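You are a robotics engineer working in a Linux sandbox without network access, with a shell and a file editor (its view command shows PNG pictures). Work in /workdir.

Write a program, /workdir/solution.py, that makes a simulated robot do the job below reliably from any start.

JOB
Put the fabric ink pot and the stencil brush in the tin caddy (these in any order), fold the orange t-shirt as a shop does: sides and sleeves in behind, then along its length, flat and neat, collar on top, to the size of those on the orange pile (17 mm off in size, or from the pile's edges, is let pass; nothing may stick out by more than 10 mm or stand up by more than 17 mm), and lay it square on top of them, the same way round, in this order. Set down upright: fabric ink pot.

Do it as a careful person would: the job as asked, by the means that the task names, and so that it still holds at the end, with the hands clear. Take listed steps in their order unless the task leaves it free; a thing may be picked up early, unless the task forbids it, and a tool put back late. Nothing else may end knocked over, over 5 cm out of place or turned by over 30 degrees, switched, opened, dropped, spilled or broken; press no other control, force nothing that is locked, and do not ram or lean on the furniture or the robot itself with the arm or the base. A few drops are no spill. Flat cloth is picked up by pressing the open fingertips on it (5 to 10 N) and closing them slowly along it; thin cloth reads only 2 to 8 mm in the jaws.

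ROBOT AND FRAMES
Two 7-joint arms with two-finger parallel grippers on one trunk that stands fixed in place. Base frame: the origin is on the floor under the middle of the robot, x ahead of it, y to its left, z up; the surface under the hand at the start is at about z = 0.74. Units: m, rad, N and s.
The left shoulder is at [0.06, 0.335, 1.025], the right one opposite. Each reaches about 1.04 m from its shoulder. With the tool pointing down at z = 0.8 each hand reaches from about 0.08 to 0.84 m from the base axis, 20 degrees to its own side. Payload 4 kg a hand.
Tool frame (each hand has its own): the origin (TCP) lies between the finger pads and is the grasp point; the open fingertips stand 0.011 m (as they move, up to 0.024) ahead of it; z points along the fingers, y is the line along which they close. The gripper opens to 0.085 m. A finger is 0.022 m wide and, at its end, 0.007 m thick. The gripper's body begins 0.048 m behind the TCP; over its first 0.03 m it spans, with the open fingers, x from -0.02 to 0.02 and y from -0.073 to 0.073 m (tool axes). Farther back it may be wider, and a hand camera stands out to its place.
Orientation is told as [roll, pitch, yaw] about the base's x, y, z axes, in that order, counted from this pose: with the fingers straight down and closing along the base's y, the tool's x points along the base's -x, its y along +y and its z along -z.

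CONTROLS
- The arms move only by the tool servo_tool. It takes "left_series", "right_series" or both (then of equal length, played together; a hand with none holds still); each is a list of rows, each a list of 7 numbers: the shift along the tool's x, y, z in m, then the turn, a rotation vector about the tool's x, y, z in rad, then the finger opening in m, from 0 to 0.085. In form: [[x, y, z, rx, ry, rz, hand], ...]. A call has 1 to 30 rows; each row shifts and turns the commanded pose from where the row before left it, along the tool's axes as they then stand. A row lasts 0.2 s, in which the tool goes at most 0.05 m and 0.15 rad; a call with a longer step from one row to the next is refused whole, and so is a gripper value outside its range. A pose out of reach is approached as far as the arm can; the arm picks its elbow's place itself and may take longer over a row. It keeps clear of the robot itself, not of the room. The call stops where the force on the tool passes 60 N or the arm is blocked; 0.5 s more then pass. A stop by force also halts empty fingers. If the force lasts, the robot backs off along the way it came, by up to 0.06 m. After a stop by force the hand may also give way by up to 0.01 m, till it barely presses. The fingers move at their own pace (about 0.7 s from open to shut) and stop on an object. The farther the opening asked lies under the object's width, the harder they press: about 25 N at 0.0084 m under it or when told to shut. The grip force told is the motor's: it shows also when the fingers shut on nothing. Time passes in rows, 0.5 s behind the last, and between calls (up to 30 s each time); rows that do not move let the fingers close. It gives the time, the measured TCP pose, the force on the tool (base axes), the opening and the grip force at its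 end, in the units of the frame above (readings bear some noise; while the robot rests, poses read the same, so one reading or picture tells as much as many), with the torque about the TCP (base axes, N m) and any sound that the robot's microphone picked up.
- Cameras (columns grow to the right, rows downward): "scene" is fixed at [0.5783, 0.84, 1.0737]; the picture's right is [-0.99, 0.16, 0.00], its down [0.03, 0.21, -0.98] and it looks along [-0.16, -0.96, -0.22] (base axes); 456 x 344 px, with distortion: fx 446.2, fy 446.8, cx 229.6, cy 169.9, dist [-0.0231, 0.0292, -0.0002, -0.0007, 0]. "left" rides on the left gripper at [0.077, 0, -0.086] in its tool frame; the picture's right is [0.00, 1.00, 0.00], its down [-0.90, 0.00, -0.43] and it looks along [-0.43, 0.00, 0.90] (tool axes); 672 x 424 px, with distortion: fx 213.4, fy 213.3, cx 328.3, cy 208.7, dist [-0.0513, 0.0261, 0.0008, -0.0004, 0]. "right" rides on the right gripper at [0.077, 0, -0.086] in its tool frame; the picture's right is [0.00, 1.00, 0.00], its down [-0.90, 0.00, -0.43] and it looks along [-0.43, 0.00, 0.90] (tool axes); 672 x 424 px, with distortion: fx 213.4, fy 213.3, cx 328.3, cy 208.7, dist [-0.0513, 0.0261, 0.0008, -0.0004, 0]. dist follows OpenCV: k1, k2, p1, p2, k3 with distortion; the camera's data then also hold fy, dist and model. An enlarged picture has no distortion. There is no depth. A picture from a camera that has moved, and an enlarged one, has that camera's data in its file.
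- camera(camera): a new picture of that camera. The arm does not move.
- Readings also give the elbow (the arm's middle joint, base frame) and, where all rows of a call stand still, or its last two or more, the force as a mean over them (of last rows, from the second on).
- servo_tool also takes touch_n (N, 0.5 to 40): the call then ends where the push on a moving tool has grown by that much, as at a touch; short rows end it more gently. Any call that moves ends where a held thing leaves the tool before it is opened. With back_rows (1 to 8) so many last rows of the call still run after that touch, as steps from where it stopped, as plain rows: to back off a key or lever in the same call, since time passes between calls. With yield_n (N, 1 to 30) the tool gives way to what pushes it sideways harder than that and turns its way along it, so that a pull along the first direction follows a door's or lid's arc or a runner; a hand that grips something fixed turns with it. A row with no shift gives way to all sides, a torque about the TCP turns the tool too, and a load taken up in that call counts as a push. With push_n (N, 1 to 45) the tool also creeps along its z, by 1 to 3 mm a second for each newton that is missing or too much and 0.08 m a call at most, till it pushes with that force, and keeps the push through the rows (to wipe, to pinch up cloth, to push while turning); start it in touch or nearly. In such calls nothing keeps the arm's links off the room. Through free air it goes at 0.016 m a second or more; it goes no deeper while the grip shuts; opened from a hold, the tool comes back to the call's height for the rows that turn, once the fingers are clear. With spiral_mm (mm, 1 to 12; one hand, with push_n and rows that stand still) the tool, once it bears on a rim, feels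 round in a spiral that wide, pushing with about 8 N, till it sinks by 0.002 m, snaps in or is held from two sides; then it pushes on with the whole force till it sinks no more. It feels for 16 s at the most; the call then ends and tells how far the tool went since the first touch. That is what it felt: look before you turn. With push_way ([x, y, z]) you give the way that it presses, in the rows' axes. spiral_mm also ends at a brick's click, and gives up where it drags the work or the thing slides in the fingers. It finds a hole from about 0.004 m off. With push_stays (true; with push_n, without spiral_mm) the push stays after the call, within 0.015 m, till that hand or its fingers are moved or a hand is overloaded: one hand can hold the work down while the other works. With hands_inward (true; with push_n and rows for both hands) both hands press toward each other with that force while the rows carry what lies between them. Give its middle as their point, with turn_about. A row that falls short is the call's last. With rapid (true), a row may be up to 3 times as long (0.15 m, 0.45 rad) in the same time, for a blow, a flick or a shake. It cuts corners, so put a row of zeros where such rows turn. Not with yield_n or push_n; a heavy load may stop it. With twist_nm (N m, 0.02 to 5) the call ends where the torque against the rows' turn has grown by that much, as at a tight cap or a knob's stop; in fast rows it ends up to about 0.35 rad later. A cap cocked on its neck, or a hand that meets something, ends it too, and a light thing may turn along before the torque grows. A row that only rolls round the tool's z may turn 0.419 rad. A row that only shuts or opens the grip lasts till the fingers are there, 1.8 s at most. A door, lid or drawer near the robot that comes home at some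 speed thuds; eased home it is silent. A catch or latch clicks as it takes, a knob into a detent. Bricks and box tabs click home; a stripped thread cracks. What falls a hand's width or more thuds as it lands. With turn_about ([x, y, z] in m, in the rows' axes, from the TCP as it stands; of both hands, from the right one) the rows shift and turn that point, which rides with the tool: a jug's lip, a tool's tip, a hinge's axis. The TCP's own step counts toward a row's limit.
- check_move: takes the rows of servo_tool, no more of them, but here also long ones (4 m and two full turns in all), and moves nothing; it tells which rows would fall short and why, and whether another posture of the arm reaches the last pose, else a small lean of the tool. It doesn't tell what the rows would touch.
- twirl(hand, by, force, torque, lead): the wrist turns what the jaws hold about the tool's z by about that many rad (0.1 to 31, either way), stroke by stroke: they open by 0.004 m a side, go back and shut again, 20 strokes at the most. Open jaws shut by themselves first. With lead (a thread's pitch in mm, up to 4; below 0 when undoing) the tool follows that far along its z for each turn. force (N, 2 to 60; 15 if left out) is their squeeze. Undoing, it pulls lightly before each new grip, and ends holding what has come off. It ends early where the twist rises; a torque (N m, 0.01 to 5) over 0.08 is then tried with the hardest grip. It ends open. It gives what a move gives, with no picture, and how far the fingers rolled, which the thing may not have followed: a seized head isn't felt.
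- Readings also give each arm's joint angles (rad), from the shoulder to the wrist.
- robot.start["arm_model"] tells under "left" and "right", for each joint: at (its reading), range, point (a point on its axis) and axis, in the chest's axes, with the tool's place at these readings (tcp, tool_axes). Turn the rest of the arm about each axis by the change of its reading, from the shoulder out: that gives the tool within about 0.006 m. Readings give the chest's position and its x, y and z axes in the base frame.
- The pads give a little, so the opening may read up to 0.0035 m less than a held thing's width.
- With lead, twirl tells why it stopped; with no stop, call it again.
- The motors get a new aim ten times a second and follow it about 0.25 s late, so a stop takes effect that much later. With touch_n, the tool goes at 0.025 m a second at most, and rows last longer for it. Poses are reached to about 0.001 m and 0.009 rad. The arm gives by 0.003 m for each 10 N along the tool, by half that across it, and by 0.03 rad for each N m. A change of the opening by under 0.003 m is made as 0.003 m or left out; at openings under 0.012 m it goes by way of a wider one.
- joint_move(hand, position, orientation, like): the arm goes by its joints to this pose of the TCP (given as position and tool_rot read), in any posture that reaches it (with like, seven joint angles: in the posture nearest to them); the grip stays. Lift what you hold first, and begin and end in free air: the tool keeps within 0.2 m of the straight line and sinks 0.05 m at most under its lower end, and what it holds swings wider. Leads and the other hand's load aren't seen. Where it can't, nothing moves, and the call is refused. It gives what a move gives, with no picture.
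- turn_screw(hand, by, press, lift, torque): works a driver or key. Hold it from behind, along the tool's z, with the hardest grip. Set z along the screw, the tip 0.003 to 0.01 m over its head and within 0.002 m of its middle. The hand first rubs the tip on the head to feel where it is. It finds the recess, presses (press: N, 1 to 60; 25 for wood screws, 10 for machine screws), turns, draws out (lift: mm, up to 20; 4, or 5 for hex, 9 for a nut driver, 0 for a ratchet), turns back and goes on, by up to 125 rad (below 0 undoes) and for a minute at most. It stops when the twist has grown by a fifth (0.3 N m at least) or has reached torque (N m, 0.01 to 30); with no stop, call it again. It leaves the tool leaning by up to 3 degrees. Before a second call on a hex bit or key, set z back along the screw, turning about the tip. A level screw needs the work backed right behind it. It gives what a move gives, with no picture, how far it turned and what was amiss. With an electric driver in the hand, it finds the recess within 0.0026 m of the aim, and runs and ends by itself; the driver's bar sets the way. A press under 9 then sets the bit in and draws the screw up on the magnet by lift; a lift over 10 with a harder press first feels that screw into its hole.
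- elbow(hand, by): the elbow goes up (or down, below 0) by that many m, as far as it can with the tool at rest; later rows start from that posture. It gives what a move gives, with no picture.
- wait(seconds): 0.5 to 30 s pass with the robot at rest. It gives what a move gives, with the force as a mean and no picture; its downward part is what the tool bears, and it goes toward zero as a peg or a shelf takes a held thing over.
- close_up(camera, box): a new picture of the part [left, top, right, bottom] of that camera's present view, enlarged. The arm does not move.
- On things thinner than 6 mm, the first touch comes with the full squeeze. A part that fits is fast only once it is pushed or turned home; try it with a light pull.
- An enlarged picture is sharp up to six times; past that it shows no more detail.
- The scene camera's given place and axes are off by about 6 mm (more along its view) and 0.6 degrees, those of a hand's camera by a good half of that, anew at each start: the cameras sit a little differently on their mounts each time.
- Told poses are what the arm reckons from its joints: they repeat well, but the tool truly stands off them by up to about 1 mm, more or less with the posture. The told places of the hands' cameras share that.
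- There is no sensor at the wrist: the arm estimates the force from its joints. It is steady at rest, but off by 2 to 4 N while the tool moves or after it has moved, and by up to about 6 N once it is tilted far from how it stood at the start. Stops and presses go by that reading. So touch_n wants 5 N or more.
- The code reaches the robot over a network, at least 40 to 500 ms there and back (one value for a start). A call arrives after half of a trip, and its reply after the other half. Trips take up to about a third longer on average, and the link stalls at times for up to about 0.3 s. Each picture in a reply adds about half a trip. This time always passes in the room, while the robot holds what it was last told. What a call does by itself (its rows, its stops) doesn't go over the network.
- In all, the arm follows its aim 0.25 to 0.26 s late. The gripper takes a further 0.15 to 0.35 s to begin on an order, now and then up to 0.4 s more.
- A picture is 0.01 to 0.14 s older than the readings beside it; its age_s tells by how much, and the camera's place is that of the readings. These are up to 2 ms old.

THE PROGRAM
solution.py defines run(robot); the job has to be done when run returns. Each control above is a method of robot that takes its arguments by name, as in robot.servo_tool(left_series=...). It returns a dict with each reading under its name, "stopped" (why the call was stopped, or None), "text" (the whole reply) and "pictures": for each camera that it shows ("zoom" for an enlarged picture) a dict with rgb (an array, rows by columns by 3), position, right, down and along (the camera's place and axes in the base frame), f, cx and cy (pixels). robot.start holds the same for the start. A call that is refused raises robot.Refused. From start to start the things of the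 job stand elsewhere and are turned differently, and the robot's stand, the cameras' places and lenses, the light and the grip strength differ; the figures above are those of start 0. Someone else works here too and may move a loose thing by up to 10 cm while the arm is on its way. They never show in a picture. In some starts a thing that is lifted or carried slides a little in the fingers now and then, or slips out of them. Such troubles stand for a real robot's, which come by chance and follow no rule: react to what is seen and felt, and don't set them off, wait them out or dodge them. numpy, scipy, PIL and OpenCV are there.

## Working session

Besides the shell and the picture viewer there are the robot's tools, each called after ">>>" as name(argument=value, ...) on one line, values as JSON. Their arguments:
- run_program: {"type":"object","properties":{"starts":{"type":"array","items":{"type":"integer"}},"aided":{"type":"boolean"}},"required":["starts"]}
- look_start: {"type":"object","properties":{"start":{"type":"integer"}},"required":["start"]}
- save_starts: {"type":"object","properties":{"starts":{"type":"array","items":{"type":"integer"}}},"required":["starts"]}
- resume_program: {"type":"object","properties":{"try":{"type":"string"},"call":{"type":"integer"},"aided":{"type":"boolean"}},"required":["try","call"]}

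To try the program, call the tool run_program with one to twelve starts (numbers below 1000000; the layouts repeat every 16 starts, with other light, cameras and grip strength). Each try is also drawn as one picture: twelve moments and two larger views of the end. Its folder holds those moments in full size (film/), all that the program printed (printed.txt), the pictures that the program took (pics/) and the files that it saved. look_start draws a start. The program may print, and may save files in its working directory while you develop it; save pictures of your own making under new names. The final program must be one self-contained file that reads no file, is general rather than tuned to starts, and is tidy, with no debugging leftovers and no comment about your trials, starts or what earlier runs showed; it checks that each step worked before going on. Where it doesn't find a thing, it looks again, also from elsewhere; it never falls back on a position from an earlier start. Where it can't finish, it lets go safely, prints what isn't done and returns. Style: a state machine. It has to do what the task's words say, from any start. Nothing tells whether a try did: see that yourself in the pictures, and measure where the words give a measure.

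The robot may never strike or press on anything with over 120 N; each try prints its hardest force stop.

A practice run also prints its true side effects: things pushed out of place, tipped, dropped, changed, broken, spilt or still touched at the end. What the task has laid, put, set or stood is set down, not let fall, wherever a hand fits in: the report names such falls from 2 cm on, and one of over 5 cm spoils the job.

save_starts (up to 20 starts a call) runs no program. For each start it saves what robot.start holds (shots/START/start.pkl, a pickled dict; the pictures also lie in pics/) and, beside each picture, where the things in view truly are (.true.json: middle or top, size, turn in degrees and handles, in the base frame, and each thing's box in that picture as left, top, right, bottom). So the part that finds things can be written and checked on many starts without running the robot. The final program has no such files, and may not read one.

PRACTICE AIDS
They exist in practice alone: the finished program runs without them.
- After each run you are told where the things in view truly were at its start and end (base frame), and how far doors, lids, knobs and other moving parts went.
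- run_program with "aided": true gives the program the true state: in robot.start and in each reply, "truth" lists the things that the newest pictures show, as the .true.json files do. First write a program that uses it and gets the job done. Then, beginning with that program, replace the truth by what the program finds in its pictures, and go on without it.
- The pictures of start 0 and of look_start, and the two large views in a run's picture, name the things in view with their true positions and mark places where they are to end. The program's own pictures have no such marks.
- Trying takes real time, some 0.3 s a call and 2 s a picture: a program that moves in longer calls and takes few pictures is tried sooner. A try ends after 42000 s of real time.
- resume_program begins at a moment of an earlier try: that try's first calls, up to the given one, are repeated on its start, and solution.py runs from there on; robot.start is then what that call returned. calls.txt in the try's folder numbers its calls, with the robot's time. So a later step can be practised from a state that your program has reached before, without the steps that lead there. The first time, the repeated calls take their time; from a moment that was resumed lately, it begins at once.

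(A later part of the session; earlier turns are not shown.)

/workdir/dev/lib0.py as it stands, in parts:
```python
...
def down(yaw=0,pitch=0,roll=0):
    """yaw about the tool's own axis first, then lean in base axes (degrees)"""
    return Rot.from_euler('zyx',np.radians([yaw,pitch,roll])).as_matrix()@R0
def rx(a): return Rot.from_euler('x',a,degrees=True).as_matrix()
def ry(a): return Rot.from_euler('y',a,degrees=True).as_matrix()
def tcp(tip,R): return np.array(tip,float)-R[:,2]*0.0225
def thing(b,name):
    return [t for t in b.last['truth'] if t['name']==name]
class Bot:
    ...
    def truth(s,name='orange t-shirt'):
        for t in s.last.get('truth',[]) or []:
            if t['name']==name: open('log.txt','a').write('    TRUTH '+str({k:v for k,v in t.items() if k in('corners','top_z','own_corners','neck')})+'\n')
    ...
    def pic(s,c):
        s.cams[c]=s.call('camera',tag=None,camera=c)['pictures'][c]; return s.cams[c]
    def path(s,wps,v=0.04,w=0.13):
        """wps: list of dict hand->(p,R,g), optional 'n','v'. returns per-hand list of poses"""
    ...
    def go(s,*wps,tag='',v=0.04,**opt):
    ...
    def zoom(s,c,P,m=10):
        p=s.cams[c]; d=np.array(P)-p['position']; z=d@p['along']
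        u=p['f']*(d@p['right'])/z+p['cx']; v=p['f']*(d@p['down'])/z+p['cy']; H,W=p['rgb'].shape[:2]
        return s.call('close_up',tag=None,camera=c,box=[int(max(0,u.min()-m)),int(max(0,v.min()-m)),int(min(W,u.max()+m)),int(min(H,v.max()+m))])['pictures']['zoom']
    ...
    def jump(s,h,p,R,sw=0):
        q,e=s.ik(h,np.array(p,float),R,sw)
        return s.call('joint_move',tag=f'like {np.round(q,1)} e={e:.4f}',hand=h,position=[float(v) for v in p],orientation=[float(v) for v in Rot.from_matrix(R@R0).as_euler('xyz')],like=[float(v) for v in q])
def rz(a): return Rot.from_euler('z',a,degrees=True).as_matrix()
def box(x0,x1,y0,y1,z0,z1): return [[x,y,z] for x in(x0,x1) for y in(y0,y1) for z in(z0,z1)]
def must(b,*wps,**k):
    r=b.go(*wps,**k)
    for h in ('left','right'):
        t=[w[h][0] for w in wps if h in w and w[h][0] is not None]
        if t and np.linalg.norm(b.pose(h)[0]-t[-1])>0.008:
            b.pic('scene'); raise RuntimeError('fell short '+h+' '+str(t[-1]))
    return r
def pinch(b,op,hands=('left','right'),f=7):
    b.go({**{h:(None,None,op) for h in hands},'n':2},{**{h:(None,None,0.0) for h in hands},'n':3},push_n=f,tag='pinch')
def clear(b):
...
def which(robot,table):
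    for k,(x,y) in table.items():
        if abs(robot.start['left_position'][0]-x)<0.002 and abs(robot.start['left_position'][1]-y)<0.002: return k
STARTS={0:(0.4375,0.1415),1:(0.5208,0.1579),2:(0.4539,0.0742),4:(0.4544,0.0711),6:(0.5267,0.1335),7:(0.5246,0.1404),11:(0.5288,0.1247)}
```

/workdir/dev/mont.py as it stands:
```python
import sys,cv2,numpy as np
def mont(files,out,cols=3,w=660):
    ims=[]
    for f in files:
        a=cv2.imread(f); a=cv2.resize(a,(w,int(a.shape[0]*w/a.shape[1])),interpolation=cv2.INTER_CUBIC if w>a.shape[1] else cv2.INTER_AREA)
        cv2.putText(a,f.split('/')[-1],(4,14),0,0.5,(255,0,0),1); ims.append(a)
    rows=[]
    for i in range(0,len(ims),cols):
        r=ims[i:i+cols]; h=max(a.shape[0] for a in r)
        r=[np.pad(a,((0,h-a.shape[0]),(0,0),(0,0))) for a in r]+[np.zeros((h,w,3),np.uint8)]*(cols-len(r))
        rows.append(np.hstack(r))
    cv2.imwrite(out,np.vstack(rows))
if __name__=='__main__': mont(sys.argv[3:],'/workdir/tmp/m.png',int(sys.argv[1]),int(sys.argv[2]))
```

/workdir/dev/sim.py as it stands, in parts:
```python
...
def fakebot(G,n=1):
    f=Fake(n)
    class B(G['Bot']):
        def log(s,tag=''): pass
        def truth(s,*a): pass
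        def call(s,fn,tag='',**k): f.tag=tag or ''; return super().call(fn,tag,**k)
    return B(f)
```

```bash
cd /workdir; ls runs/008_start0 ; for s in 0 1 2; do echo == $s; ls runs/008_start$s/pics/*.png | xargs -n1 basename | tr '\n' ' '; echo; grep -A2 pinch runs/008_start$s/log.txt | cut -c1-95 | grep -v '^--'; done; python3 dev/mont.py 4 490 $(ls runs/008_start0/pics/*.png | tail -n +4)
```

```text
calls.txt
film
film.png
log.txt
pics
printed.txt
solution.py
== 0
000_left.png 000_right.png 000_scene.png 026_left.png 027_right.png 028_scene.png 029_zoom.png 034_scene.png 038_left.png 039_right.png 040_scene.png 041_zoom.png 050_left.png 051_right.png 053_scene.png 054_zoom.png 059_right.png 060_scene.png 061_zoom.png 
[12] t=64.5 real=145 servo_tool pinch 
    l [0.814 0.085 0.769] F [-1.6, -0.7, 7.0] w 0.0043 gf 4.8 el [0.45 0.25 1.17] q [ 0.2  1.2 
    r [0.439 0.088 0.768] F [1.1, 0.6, 7.2] w 0.0043 gf 7.0 el [ 0.26 -0.09  1.3 ] q [ 0.9  0.8
[21] t=91.1 real=450 servo_tool pinch 
    l [0.603 0.158 0.766] F [-1.0, -0.6, 6.0] w 0.005 gf 3.7 el [0.4  0.3  1.27] q [ 0.1  1.  -
    r [ 0.603 -0.22   0.767] F [-1.7, -0.7, 8.0] w 0.0036 gf 25.0 el [ 0.39 -0.33  1.28] q [ 0.
[34] t=125.9 real=698 servo_tool pinch 
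    l [ 0.445 -0.029  0.768] F [-0.9, -0.9, 7.3] w 0.0029 gf 9.6 el [0.34 0.18 1.3 ] q [ 0.5  0
    r [ 0.596 -0.026  0.769] F [0.0, -1.0, 7.8] w 0.0076 gf 15.2 el [ 0.38 -0.2   1.26] q [ 0.4
== 1
000_left.png 000_right.png 000_scene.png 026_left.png 027_right.png 028_scene.png 029_zoom.png 034_scene.png 038_left.png 039_right.png 040_scene.png 041_zoom.png 050_left.png 051_right.png 053_scene.png 054_zoom.png 056_scene.png 061_right.png 062_scene.png 063_zoom.png 
[12] t=65.3 real=145 servo_tool pinch 
    l [0.817 0.086 0.768] F [-0.9, 1.0, 7.8] w 0.0051 gf 4.5 el [0.45 0.25 1.17] q [ 0.2  1.2 -
    r [0.438 0.088 0.769] F [0.7, 0.1, 6.2] w 0.0041 gf 6.6 el [ 0.27 -0.09  1.3 ] q [ 0.9  0.8
[21] t=91.5 real=440 servo_tool pinch 
    l [0.602 0.156 0.766] F [-1.3, 1.4, 7.1] w 0.0048 gf 4.6 el [0.4  0.3  1.27] q [ 0.1  1.  -
    r [ 0.603 -0.222  0.768] F [-0.3, -0.6, 6.5] w 0.0041 gf 8.6 el [ 0.39 -0.34  1.28] q [ 0. 
[34] t=128.3 real=693 servo_tool pinch 
    l [0.448 0.162 0.77 ] F [-1.2, -0.8, 6.8] w 0.0068 gf 4.2 el [0.35 0.32 1.33] q [ 0.1  0.8 
    r [0.592 0.164 0.77 ] F [0.1, -1.4, 7.1] w 0.0054 gf 17.6 el [ 0.36 -0.07  1.15] q [ 0.7  1
== 2
000_left.png 000_right.png 000_scene.png 026_left.png 027_right.png 028_scene.png 029_zoom.png 034_scene.png 038_left.png 039_right.png 040_scene.png 041_zoom.png 049_left.png 050_right.png 053_scene.png 054_zoom.png 059_left.png 060_right.png 061_scene.png 062_zoom.png 
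[12] t=65.1 real=146 servo_tool pinch 
    l [0.818 0.085 0.768] F [-0.8, -0.4, 7.0] w 0.0044 gf 10.3 el [0.45 0.25 1.17] q [ 0.2  1.2
    r [0.441 0.088 0.768] F [2.5, -2.1, 7.6] w 0.0053 gf 4.8 el [ 0.26 -0.09  1.3 ] q [ 0.9  0.
[21] t=92.5 real=453 servo_tool pinch 
    l [0.602 0.321 0.766] F [-1.6, -1.2, 8.2] w 0.0044 gf 5.7 el [0.38 0.4  1.29] q [-0.2  0.9 
    r [ 0.603 -0.057  0.767] F [2.2, -2.9, 7.1] w 0.0044 gf 5.2 el [ 0.41 -0.25  1.24] q [ 0.2 
[34] t=123.2 real=635 servo_tool pinch 
    l [0.445 0.133 0.767] F [1.6, 1.2, 7.5] w 0.0044 gf 26.9 el [0.36 0.3  1.32] q [ 0.1  0.8 -
    r [0.594 0.135 0.769] F [2.5, -0.6, 7.0] w 0.0065 gf 17.3 el [ 0.37 -0.09  1.18] q [ 0.7  1
```

View /workdir/tmp/m.png

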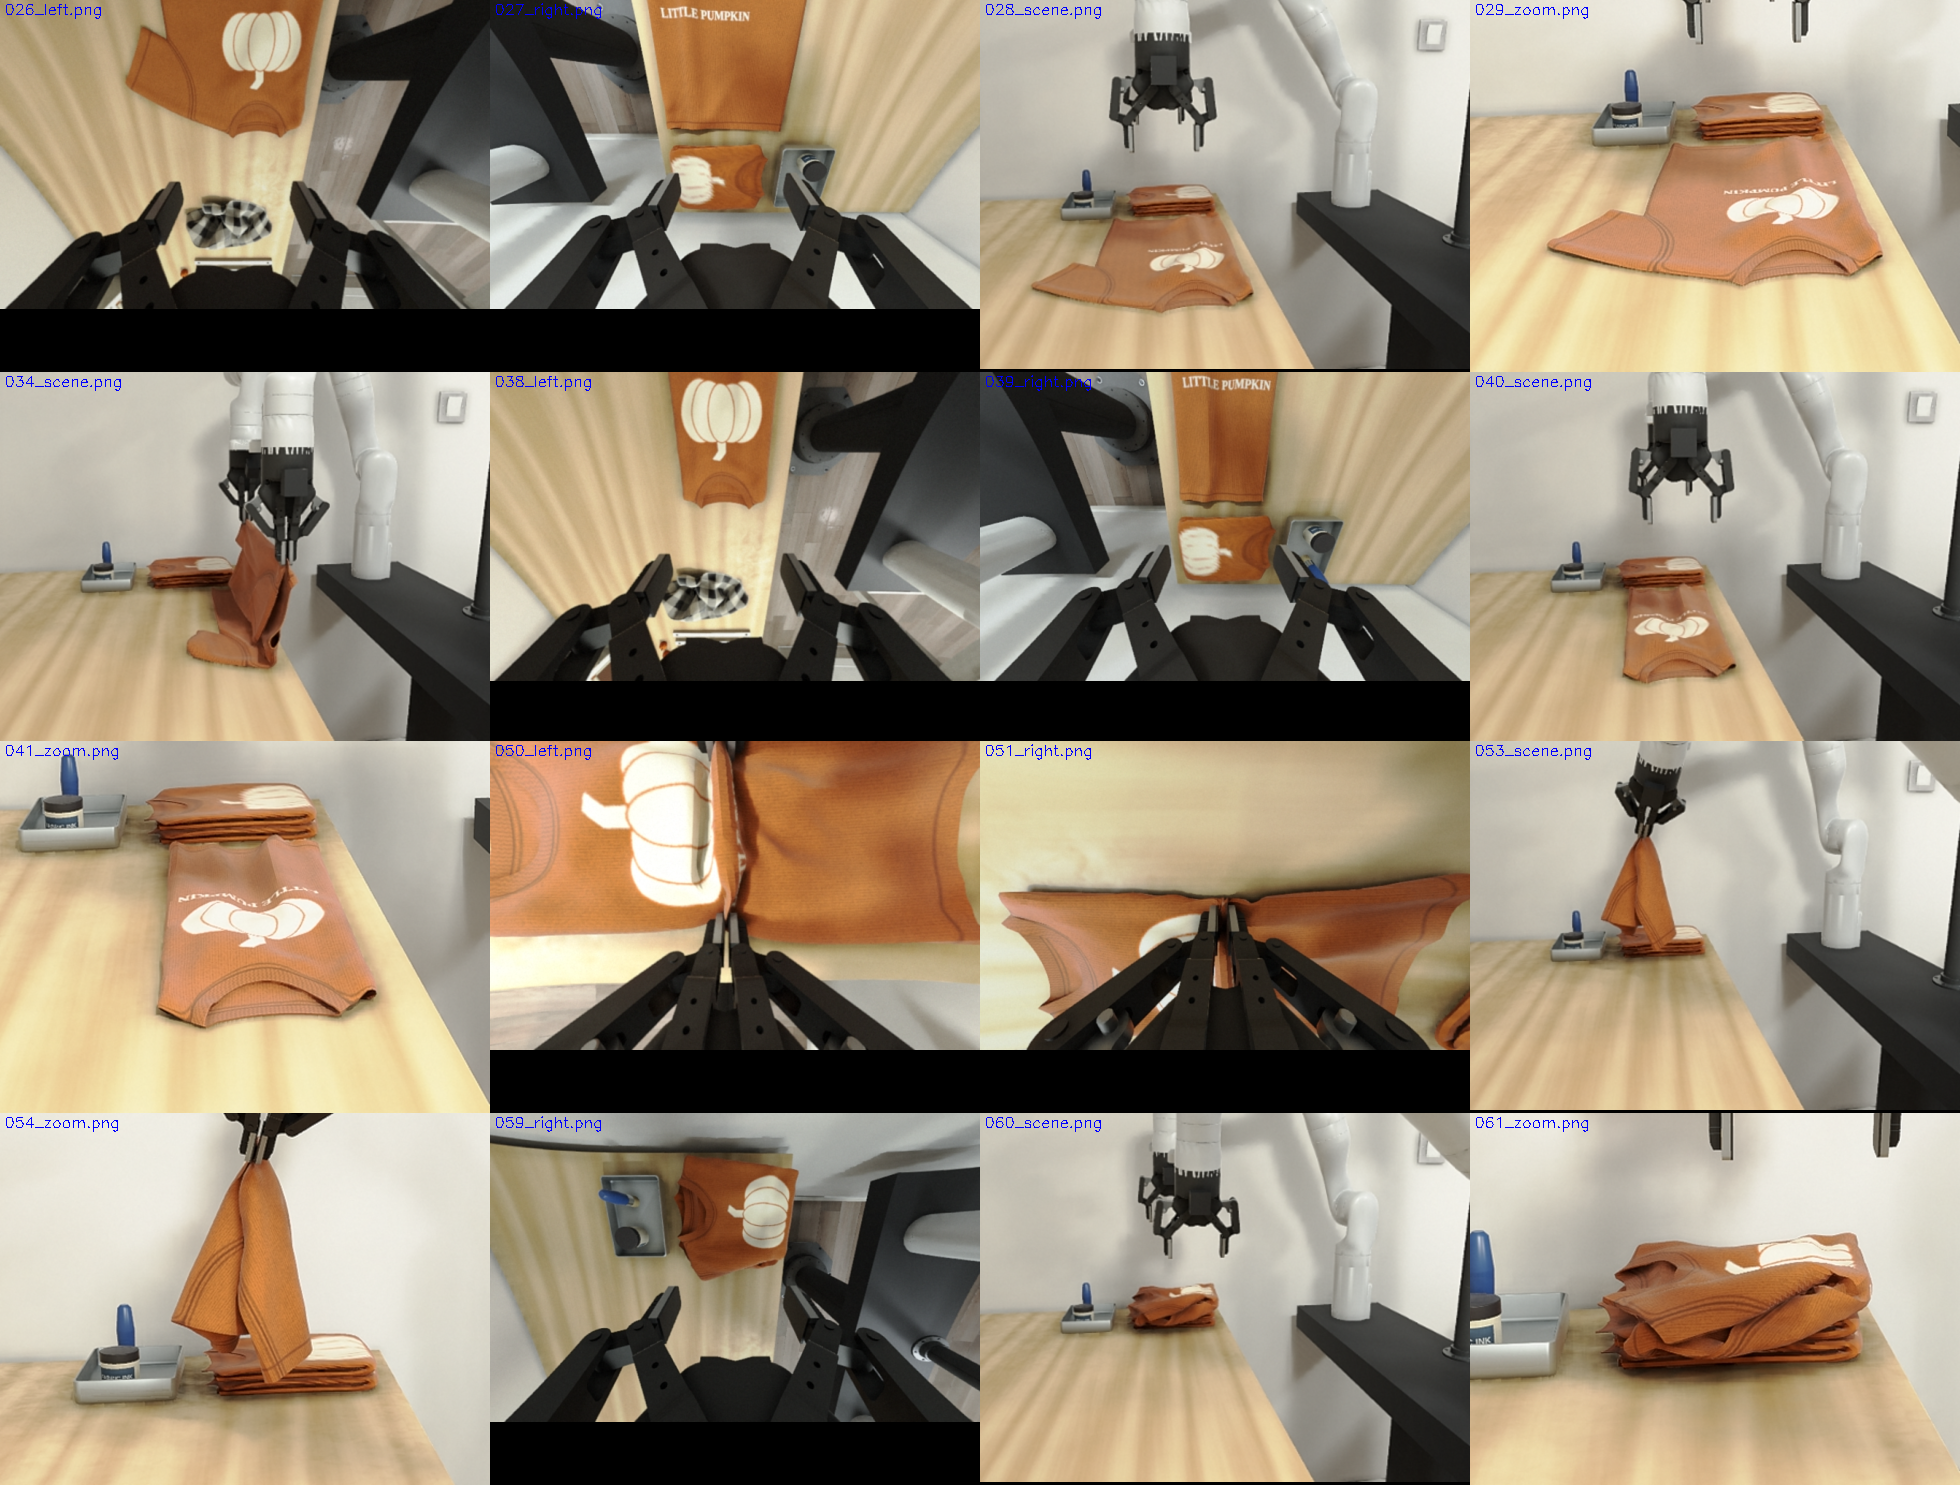

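```bash
cd /workdir; python3 dev/mont.py 4 490 runs/008_start1/pics/0{50_left,51_right,53_scene,54_zoom,56_scene,61_right,63_zoom}.png runs/008_start2/pics/0{41_zoom,49_left,50_right,53_scene,54_zoom,59_left,60_right,61_scene,62_zoom}.png; for s in 0 1 2; do echo == $s; grep TRUTH runs/008_start$s/log.txt | sed "s/'//g; s/0\././g" | cut -c10-330; done
```

```text
== 0
 {corners: [[.671, -.247, .742], [.77, .097, .746], [.428, .17, .747], [.427, -.241, .747]], top_z: .763, own_corners: [[.484, -.244, .742], [.671, -.247, .742], [.77, .097, .746], [.546, .085, .741]], neck: [.519, .185, .742]}
 {corners: [[.489, -.244, .753], [.546, .117, .744], [.407, .2, .883], [.405, -.243, .899]], top_z: .922, own_corners: [[.486, -.244, .742], [.424, -.245, .854], [.442, .102, .757], [.55, .084, .741]], neck: [.416, .185, .829]}
 {corners: [[.611, -.243, .742], [.613, .174, .75], [.442, .175, .752], [.433, -.241, .75]], top_z: .766, own_corners: [[.488, -.243, .742], [.552, -.246, .742], [.458, .097, .745], [.552, .084, .741]], neck: [.524, .183, .742]}
 {corners: [[.659, -.084, .881], [.552, -.042, .833], [.536, -.245, .847], [.615, -.253, .863]], top_z: 1.06, own_corners: [[.552, -.042, .833], [.562, -.21, .838], [.575, -.122, .894], [.563, -.109, .863]], neck: [.597, -.164, .839]}
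 {corners: [[.593, -.229, .788], [.428, -.275, .795], [.412, -.444, .817], [.607, -.471, .806]], top_z: .827, own_corners: [[.606, -.266, .758], [.589, -.428, .799], [.575, -.347, .794], [.596, -.316, .786]], neck: [.622, -.377, .783]}
== 1
 {corners: [[.672, -.25, .742], [.769, .095, .746], [.436, .176, .747], [.424, -.246, .746]], top_z: .762, own_corners: [[.483, -.248, .742], [.672, -.25, .742], [.769, .095, .746], [.538, .081, .741]], neck: [.517, .183, .742]}
 {corners: [[.486, -.246, .753], [.546, .112, .744], [.402, .2, .889], [.403, -.247, .896]], top_z: .92, own_corners: [[.485, -.246, .742], [.42, -.248, .852], [.435, .099, .758], [.545, .081, .741]], neck: [.412, .183, .837]}
 {corners: [[.612, -.245, .752], [.602, .178, .756], [.445, .178, .745], [.43, -.244, .742]], top_z: .766, own_corners: [[.486, -.245, .742], [.547, -.247, .742], [.453, .094, .746], [.55, .081, .741]], neck: [.526, .181, .742]}
 {corners: [[.609, -.251, 1.049], [.581, -.018, 1.031], [.524, -.063, .856], [.544, -.248, .807]], top_z: 1.226, own_corners: [[.515, -.079, .802], [.555, -.244, .804], [.623, -.226, 1.061], [.612, -.078, 1.051]], neck: [.575, -.163, 1.213]}
 {corners: [[.656, -.307, .79], [.425, -.239, .816], [.438, -.472, .836], [.622, -.467, .763]], top_z: 1.019, own_corners: [[.62, -.292, .783], [.62, -.465, .752], [.476, -.447, .848], [.475, -.271, .84]], neck: [.437, -.371, 1.001]}
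 {corners: [[.646, -.277, .797], [.477, -.215, .745], [.454, -.467, .789], [.653, -.445, .795]], top_z: .834, own_corners: [[.622, -.292, .783], [.622, -.463, .753], [.523, -.45, .787], [.516, -.266, .779]], neck: [.654, -.372, .782]}
== 2
 {corners: [[.674, -.084, .742], [.768, .261, .746], [.425, .334, .755], [.422, -.08, .75]], top_z: .764, own_corners: [[.477, -.083, .742], [.674, -.084, .742], [.768, .261, .746], [.532, .25, .741]], neck: [.515, .348, .742]}
 {corners: [[.486, -.083, .75], [.546, .276, .745], [.405, .361, .887], [.403, -.082, .882]], top_z: .923, own_corners: [[.478, -.082, .742], [.422, -.084, .852], [.44, .263, .76], [.542, .249, .741]], neck: [.413, .346, .835]}
 {corners: [[.613, -.081, .752], [.612, .334, .747], [.439, .335, .747], [.426, -.079, .747]], top_z: .765, own_corners: [[.482, -.082, .742], [.549, -.085, .742], [.461, .256, .745], [.553, .248, .741]], neck: [.524, .343, .742]}
 {corners: [[.619, -.109, .75], [.607, .081, .746], [.434, .08, .745], [.426, -.124, .75]], top_z: .83, own_corners: [[.479, -.127, .742], [.552, -.113, .742], [.456, .001, .755], [.55, -.006, .741]], neck: [.519, .089, .742]}
 {corners: [[.602, -.247, .766], [.608, -.054, .747], [.431, -.056, .749], [.425, -.245, .749]], top_z: .786, own_corners: [[.48, -.247, .741], [.55, -.233, .741], [.456, -.134, .751], [.547, -.133, .741]], neck: [.519, -.046, .742]}
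```

View /workdir/tmp/m.png

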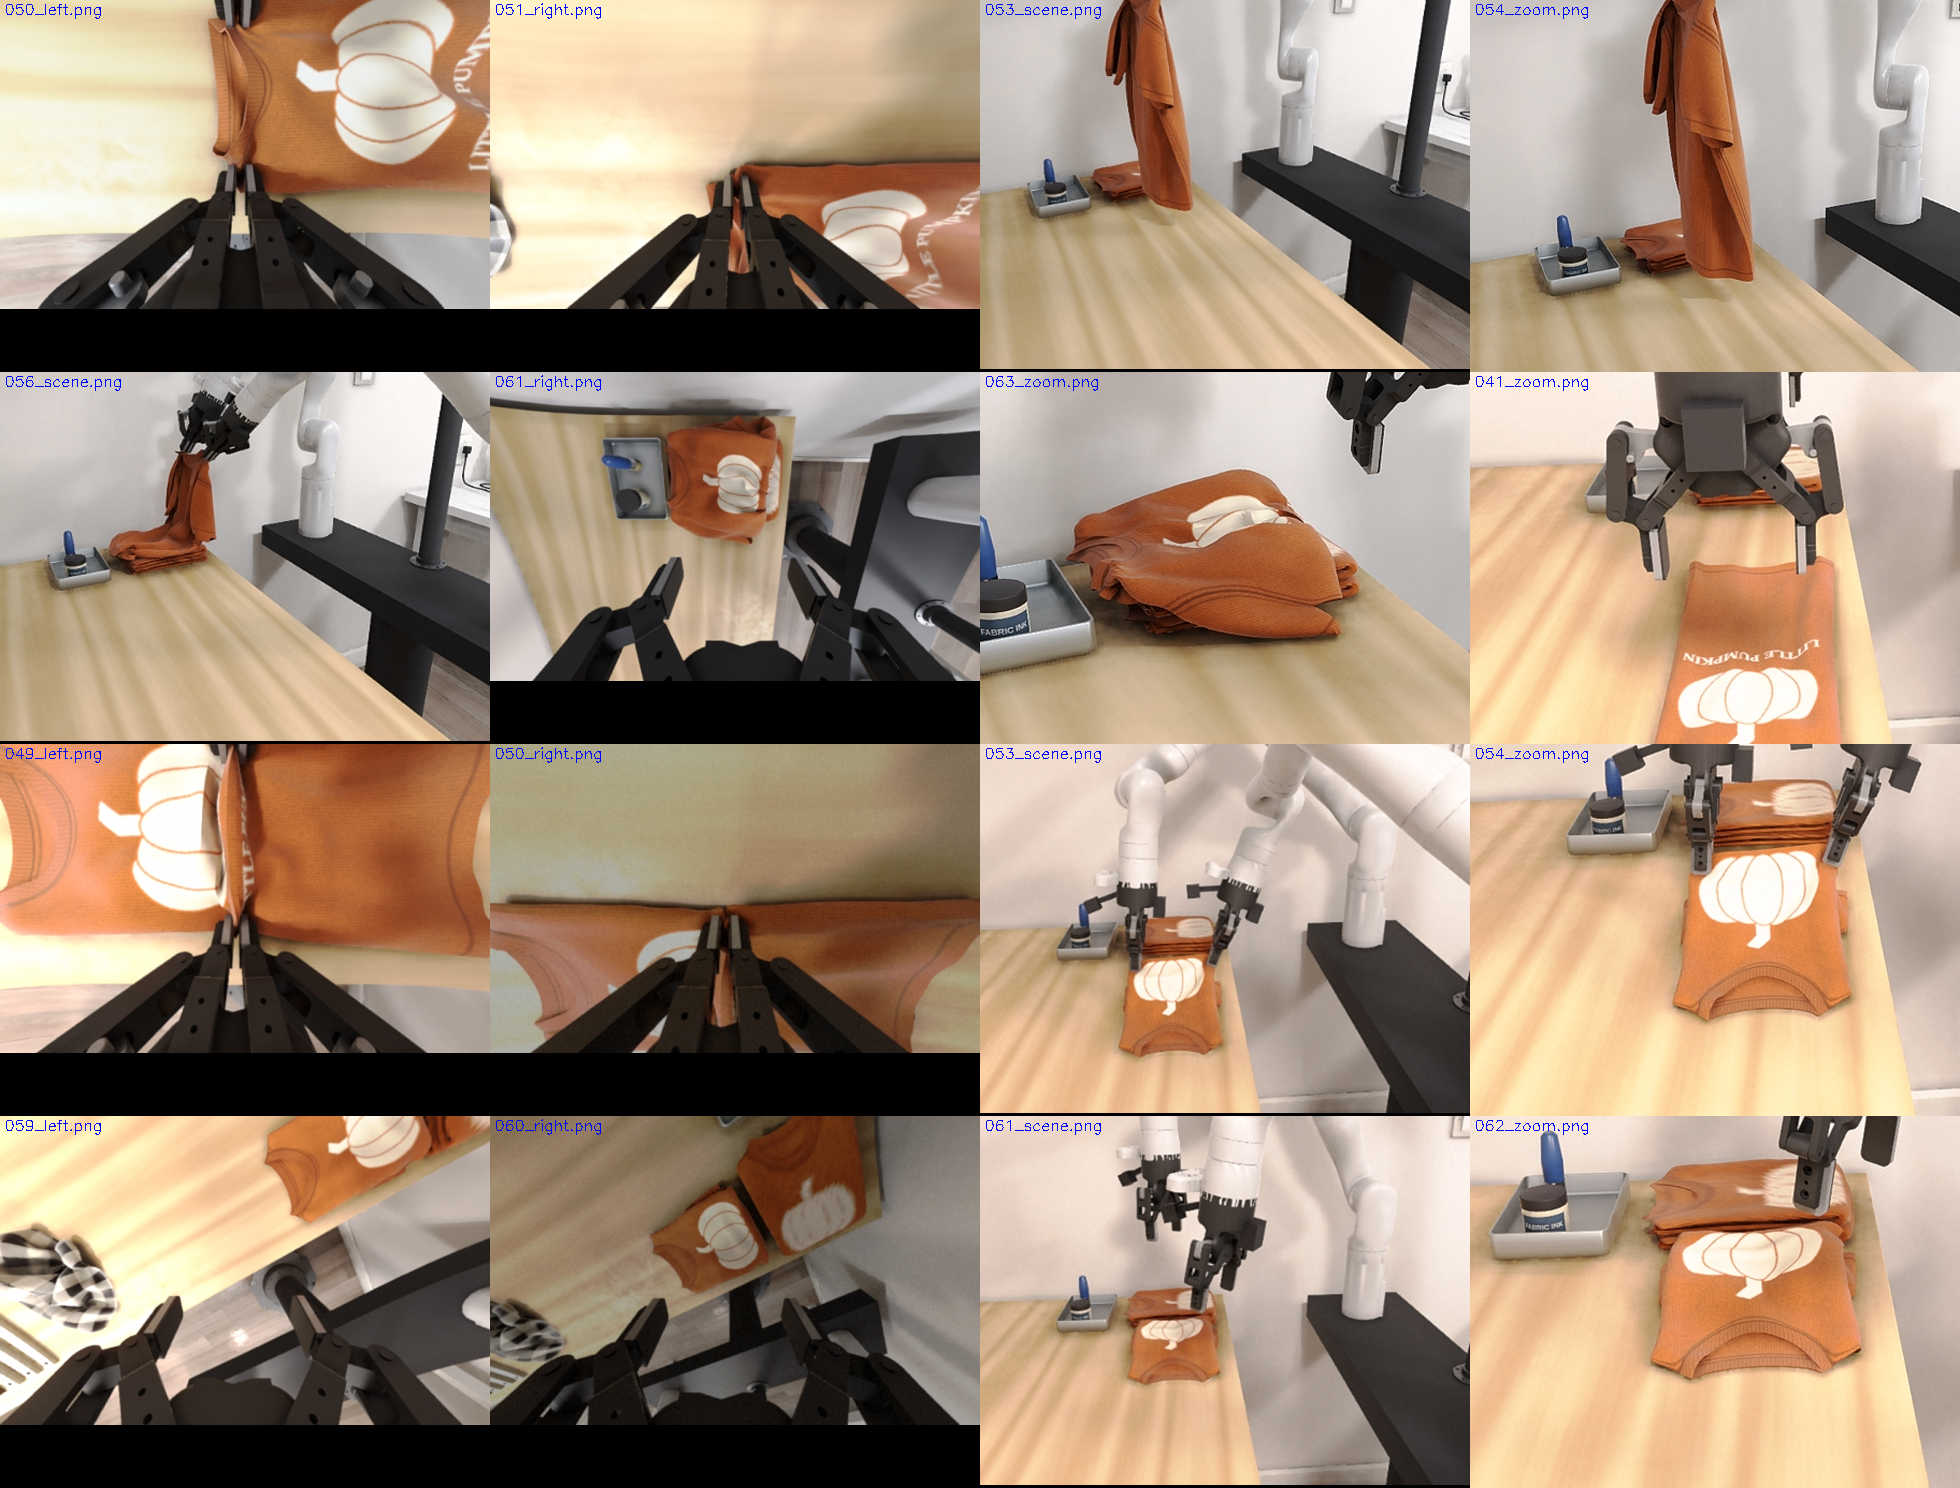

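```bash
cd /workdir
cat > dev/e7.py <<'E'
def ori(turn=0,tilt=0,lean=0,yaw=180): return rz(turn)@rx(tilt)@ry(-lean)@down(yaw)
def at(p,R,g=None): return (tcp(p,R),R,g)
def sh(b): return thing(b,'orange t-shirt')[0]
def look(b,B,cams=('left','right')):
    for c in cams: b.pic(c)
    b.pic('scene'); b.zoom('scene',box(*B)); b.truth()
def lz(lean): return 0.011*np.sin(np.radians(abs(lean)))
def grip(g,n=1): return {'left':(None,None,g),'right':(None,None,g),'n':n}
def ridge(b,xn,xf,yn,yf,s,shift,lean,op=0.04):
    def P(dy,z,tilt=0,g=None,**k):
        return {'left':at([xf,yf+dy,z+lz(lean)],ori(0,tilt,lean,0),g),'right':at([xn,yn+dy,z+lz(10)],ori(0,tilt,10),g),**k}
    must(b,P(0,0.83,g=op),P(0,0.747,g=op,v=0.03),tag='approach')
    pinch(b,op)
    e=shift
    must(b,P(0.3*(e-s*0.19),0.85),P(0.7*(e-s*0.19),0.905),P(e-s*0.19,0.912),
           P(e-s*0.17,0.895),P(e-s*0.04,0.785,-s*10),P(e-s*0.005,0.757,-s*12),v=0.024,tag='fold')
    b.go(grip(0.022),P(e+s*0.005,0.81,-s*12,v=0.02),{'left':at([0.66,0.12,0.98],ori(0,0,10,0),0.085),'right':at([0.43,-0.14,0.9],ori(0,0,5),0.085)},tag='release')
    look(b,(0.4,0.88,-0.15,0.2,0.74,0.8),('left',))
PILE=(0.38,0.7,-0.5,-0.22,0.74,0.85)
def mid(b,xm,cy,op,dl,dr,ll=28,toe=0,spread=0):
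    def P(x,y,z,tilt=0,g=None,t=toe,sp=spread,**k):
        a=ll+t; c=-t*0.3
        return {'left':at([x,y+dl+sp,z+lz(a)],ori(-90,tilt,a,0),g),'right':at([x,y-dr-sp,z+lz(c)],ori(-90,tilt,c,0),g),**k}
    w=P(xm,cy,0.85,g=op,t=0,sp=0.06)
    b.jump('right',*w['right'][:2],-10); b.jump('left',*w['left'][:2],10)
    must(b,P(xm,cy,0.85,g=op,t=0,sp=0),P(xm,cy,0.752,g=op,t=0,sp=0,v=0.03),tag='approach')
    pinch(b,op); b.pic('left'); b.pic('right')
    must(b,P(xm,cy,0.90),P(xm,cy-0.03,1.0,15),P(xm+0.02,-0.2,1.04,30),v=0.035,tag='lift')
    look(b,(0.55,0.75,-0.3,-0.1,0.76,1.06),())
    must(b,P(0.68,-0.36,1.025,38),P(0.66,-0.36,1.0,36),P(0.46,-0.36,0.83,22),P(0.43,-0.36,0.802,18),v=0.028,tag='lay')
    b.go(grip(0.03),P(0.415,-0.36,0.86,18,v=0.02),tag='release')
    b.go({'left':at([0.5,0.0,0.95],ori(-90,0,15,0),0.085),'right':at([0.53,-0.40,0.99],ori(-90,10,0,0),0.085)},tag='away')
    look(b,PILE,('right',))
def seq(b,var,fake=False):
    b.jump('left',*at([0.8,0.1,0.87],ori(0,0,25,0))[:2],30); b.jump('right',*at([0.44,0.0,0.87],ori(0,0,10))[:2],-5)
    ridge(b,0.44,0.82,0.085,0.087,1,0.04,25)
    if fake: yh=yn=0.035; xh=0.415; xn=0.849
    else: t=sh(b); c=np.array(t['own_corners']); yh=c[:2,1].min()+0.1665; yn=t['neck'][1]; xh=c[:2,0].mean(); xn=t['neck'][0]
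    ridge(b,xh+0.025,xn-0.029,yh-0.088,yn-0.092,-1,0,32)
    if not fake: t=sh(b); c=np.array(t['own_corners']); yh=c[:2,1].mean(); yn=t['neck'][1]; xh=c[:2,0].mean()
    mid(b,xh+0.212,0.5*(yh+yn),*var)
V={0:(0.06,0.052,0.06),1:(0.075,0.052,0.06),2:(0.06,0.06,0.068),4:(0.075,0.052,0.06,22,12),6:(0.085,0.055,0.062,28,0,0.004)}
def run(robot):
    b=Bot(robot); s=which(robot,STARTS)
    try: clear(b); seq(b,V[s])
    except RuntimeError as e: print(e)
E
cat > tmp/t7.py <<'E'
import sys; sys.path.insert(0,'/workdir/dev')
from sim import *
G={}; exec(open('/workdir/dev/lib0.py').read()+open('/workdir/dev/e7.py').read(),G)
G['must']=lambda b,*w,**k: b.go(*w,**k); G['look']=lambda *a:None
for s in (0,4):
    b=fakebot(G); b.r.verbose=False
    b.jump('right',[0.5,-0.2,0.98],G['down'](180),5); b.jump('left',[0.42,0.42,1.0],G['down'](180),0); b.r.verbose=True
    print(s); G['seq'](b,G['V'][s],True)
E
python3 tmp/t7.py
```

```text
0
  fold           t=36 arm=0.127 armgrip=0.042 llim=0.000 err=0.290 | l [ 0.   1.1 -0.5  1.   0.6  0.6  2.5] r [ 1.   1.  -0.1  1.2  0.4  1.1 -1.2]
  release        t=39 arm=0.153 | l [ 0.1  0.8 -0.6  1.   0.5  1.3  2.5] r [ 0.4  0.4 -0.2  1.9  0.2  0.9 -0.6]
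  fold           t=49 arm=0.134 | l [ 0.6  1.5 -0.3  0.2  0.8  1.2  2.4] r [ 0.4  0.7 -0.2  2.   0.3  0.2 -0.9]
  release        t=52 arm=0.135 armgrip=0.057 llim=0.000 err=0.066 step=0.346 | l [ 0.2  0.7 -0.5  1.   0.4  1.3  2.6] r [ 0.2  0.4 -0.3  1.9  0.2  0.9 -0.7]
  approach       t=74 grip=0.018 | l [ 0.   1.  -0.2  1.4 -0.4  0.8 -1.4] r [ 0.4  1.1 -0.2  1.   0.2  1.1  1. ]
  pinch          t=75 grip=0.018 | l [ 0.   1.  -0.2  1.4 -0.4  0.8 -1.4] r [ 0.4  1.1 -0.2  1.   0.2  1.1  1. ]
  lift           t=79 grip=0.018 | l [ 0.6  0.6 -0.   1.2 -0.2  0.7 -2. ] r [ 0.1  0.3 -0.2  1.6  0.2  0.7  1.3]
  lay            t=84 grip=0.018 rq6=0.074 | l [ 1.1  0.9  0.1  1.4 -0.1  0.3 -2.4] r [-0.5  0.4 -0.2  2.4 -0.   0.1  1.9]
  release        t=85 grip=0.018 rq6=0.074 | l [ 1.1  0.8  0.1  1.4 -0.1  0.4 -2.5] r [-0.6  0.2 -0.3  2.3 -0.1  0.3  1.9]
4
  fold           t=36 arm=0.127 armgrip=0.042 llim=0.000 err=0.290 | l [ 0.   1.1 -0.5  1.   0.6  0.6  2.5] r [ 1.   1.  -0.1  1.2  0.4  1.1 -1.2]
  release        t=39 arm=0.153 | l [ 0.1  0.8 -0.6  1.   0.5  1.3  2.5] r [ 0.4  0.4 -0.2  1.9  0.2  0.9 -0.6]
  fold           t=49 arm=0.134 | l [ 0.6  1.5 -0.3  0.2  0.8  1.2  2.4] r [ 0.4  0.7 -0.2  2.   0.3  0.2 -0.9]
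  release        t=52 arm=0.135 armgrip=0.057 llim=0.000 err=0.066 step=0.346 | l [ 0.2  0.7 -0.5  1.   0.4  1.3  2.6] r [ 0.2  0.4 -0.3  1.9  0.2  0.9 -0.7]
  approach       t=74 grip=0.006 | l [ 0.1  1.  -0.2  1.3 -0.3  0.8 -1.6] r [ 0.4  1.1 -0.2  1.   0.2  1.1  1. ]
  pinch          t=76 grip=0.006 | l [ 0.1  1.  -0.2  1.3 -0.3  0.8 -1.6] r [ 0.4  1.1 -0.2  1.   0.2  1.1  1. ]
  lift           t=79 grip=0.012 | l [ 0.5  0.6 -0.2  1.3 -0.2  0.6 -1.9] r [-0.   0.3 -0.2  1.6  0.1  0.7  1.4]
  lay            t=84 wall=-0.503 lq6=0.101 rq6=0.119 | l [ 0.9  0.9 -0.1  1.5 -0.2  0.1 -2.3] r [-0.7  0.5 -0.4  2.3 -0.1  0.1  2.1]
  release        t=85 wall=-0.503 lq6=0.101 rq6=0.119 | l [ 1.   0.8 -0.   1.5 -0.2  0.2 -2.3] r [-0.8  0.3 -0.4  2.3 -0.2  0.3  2.1]
```

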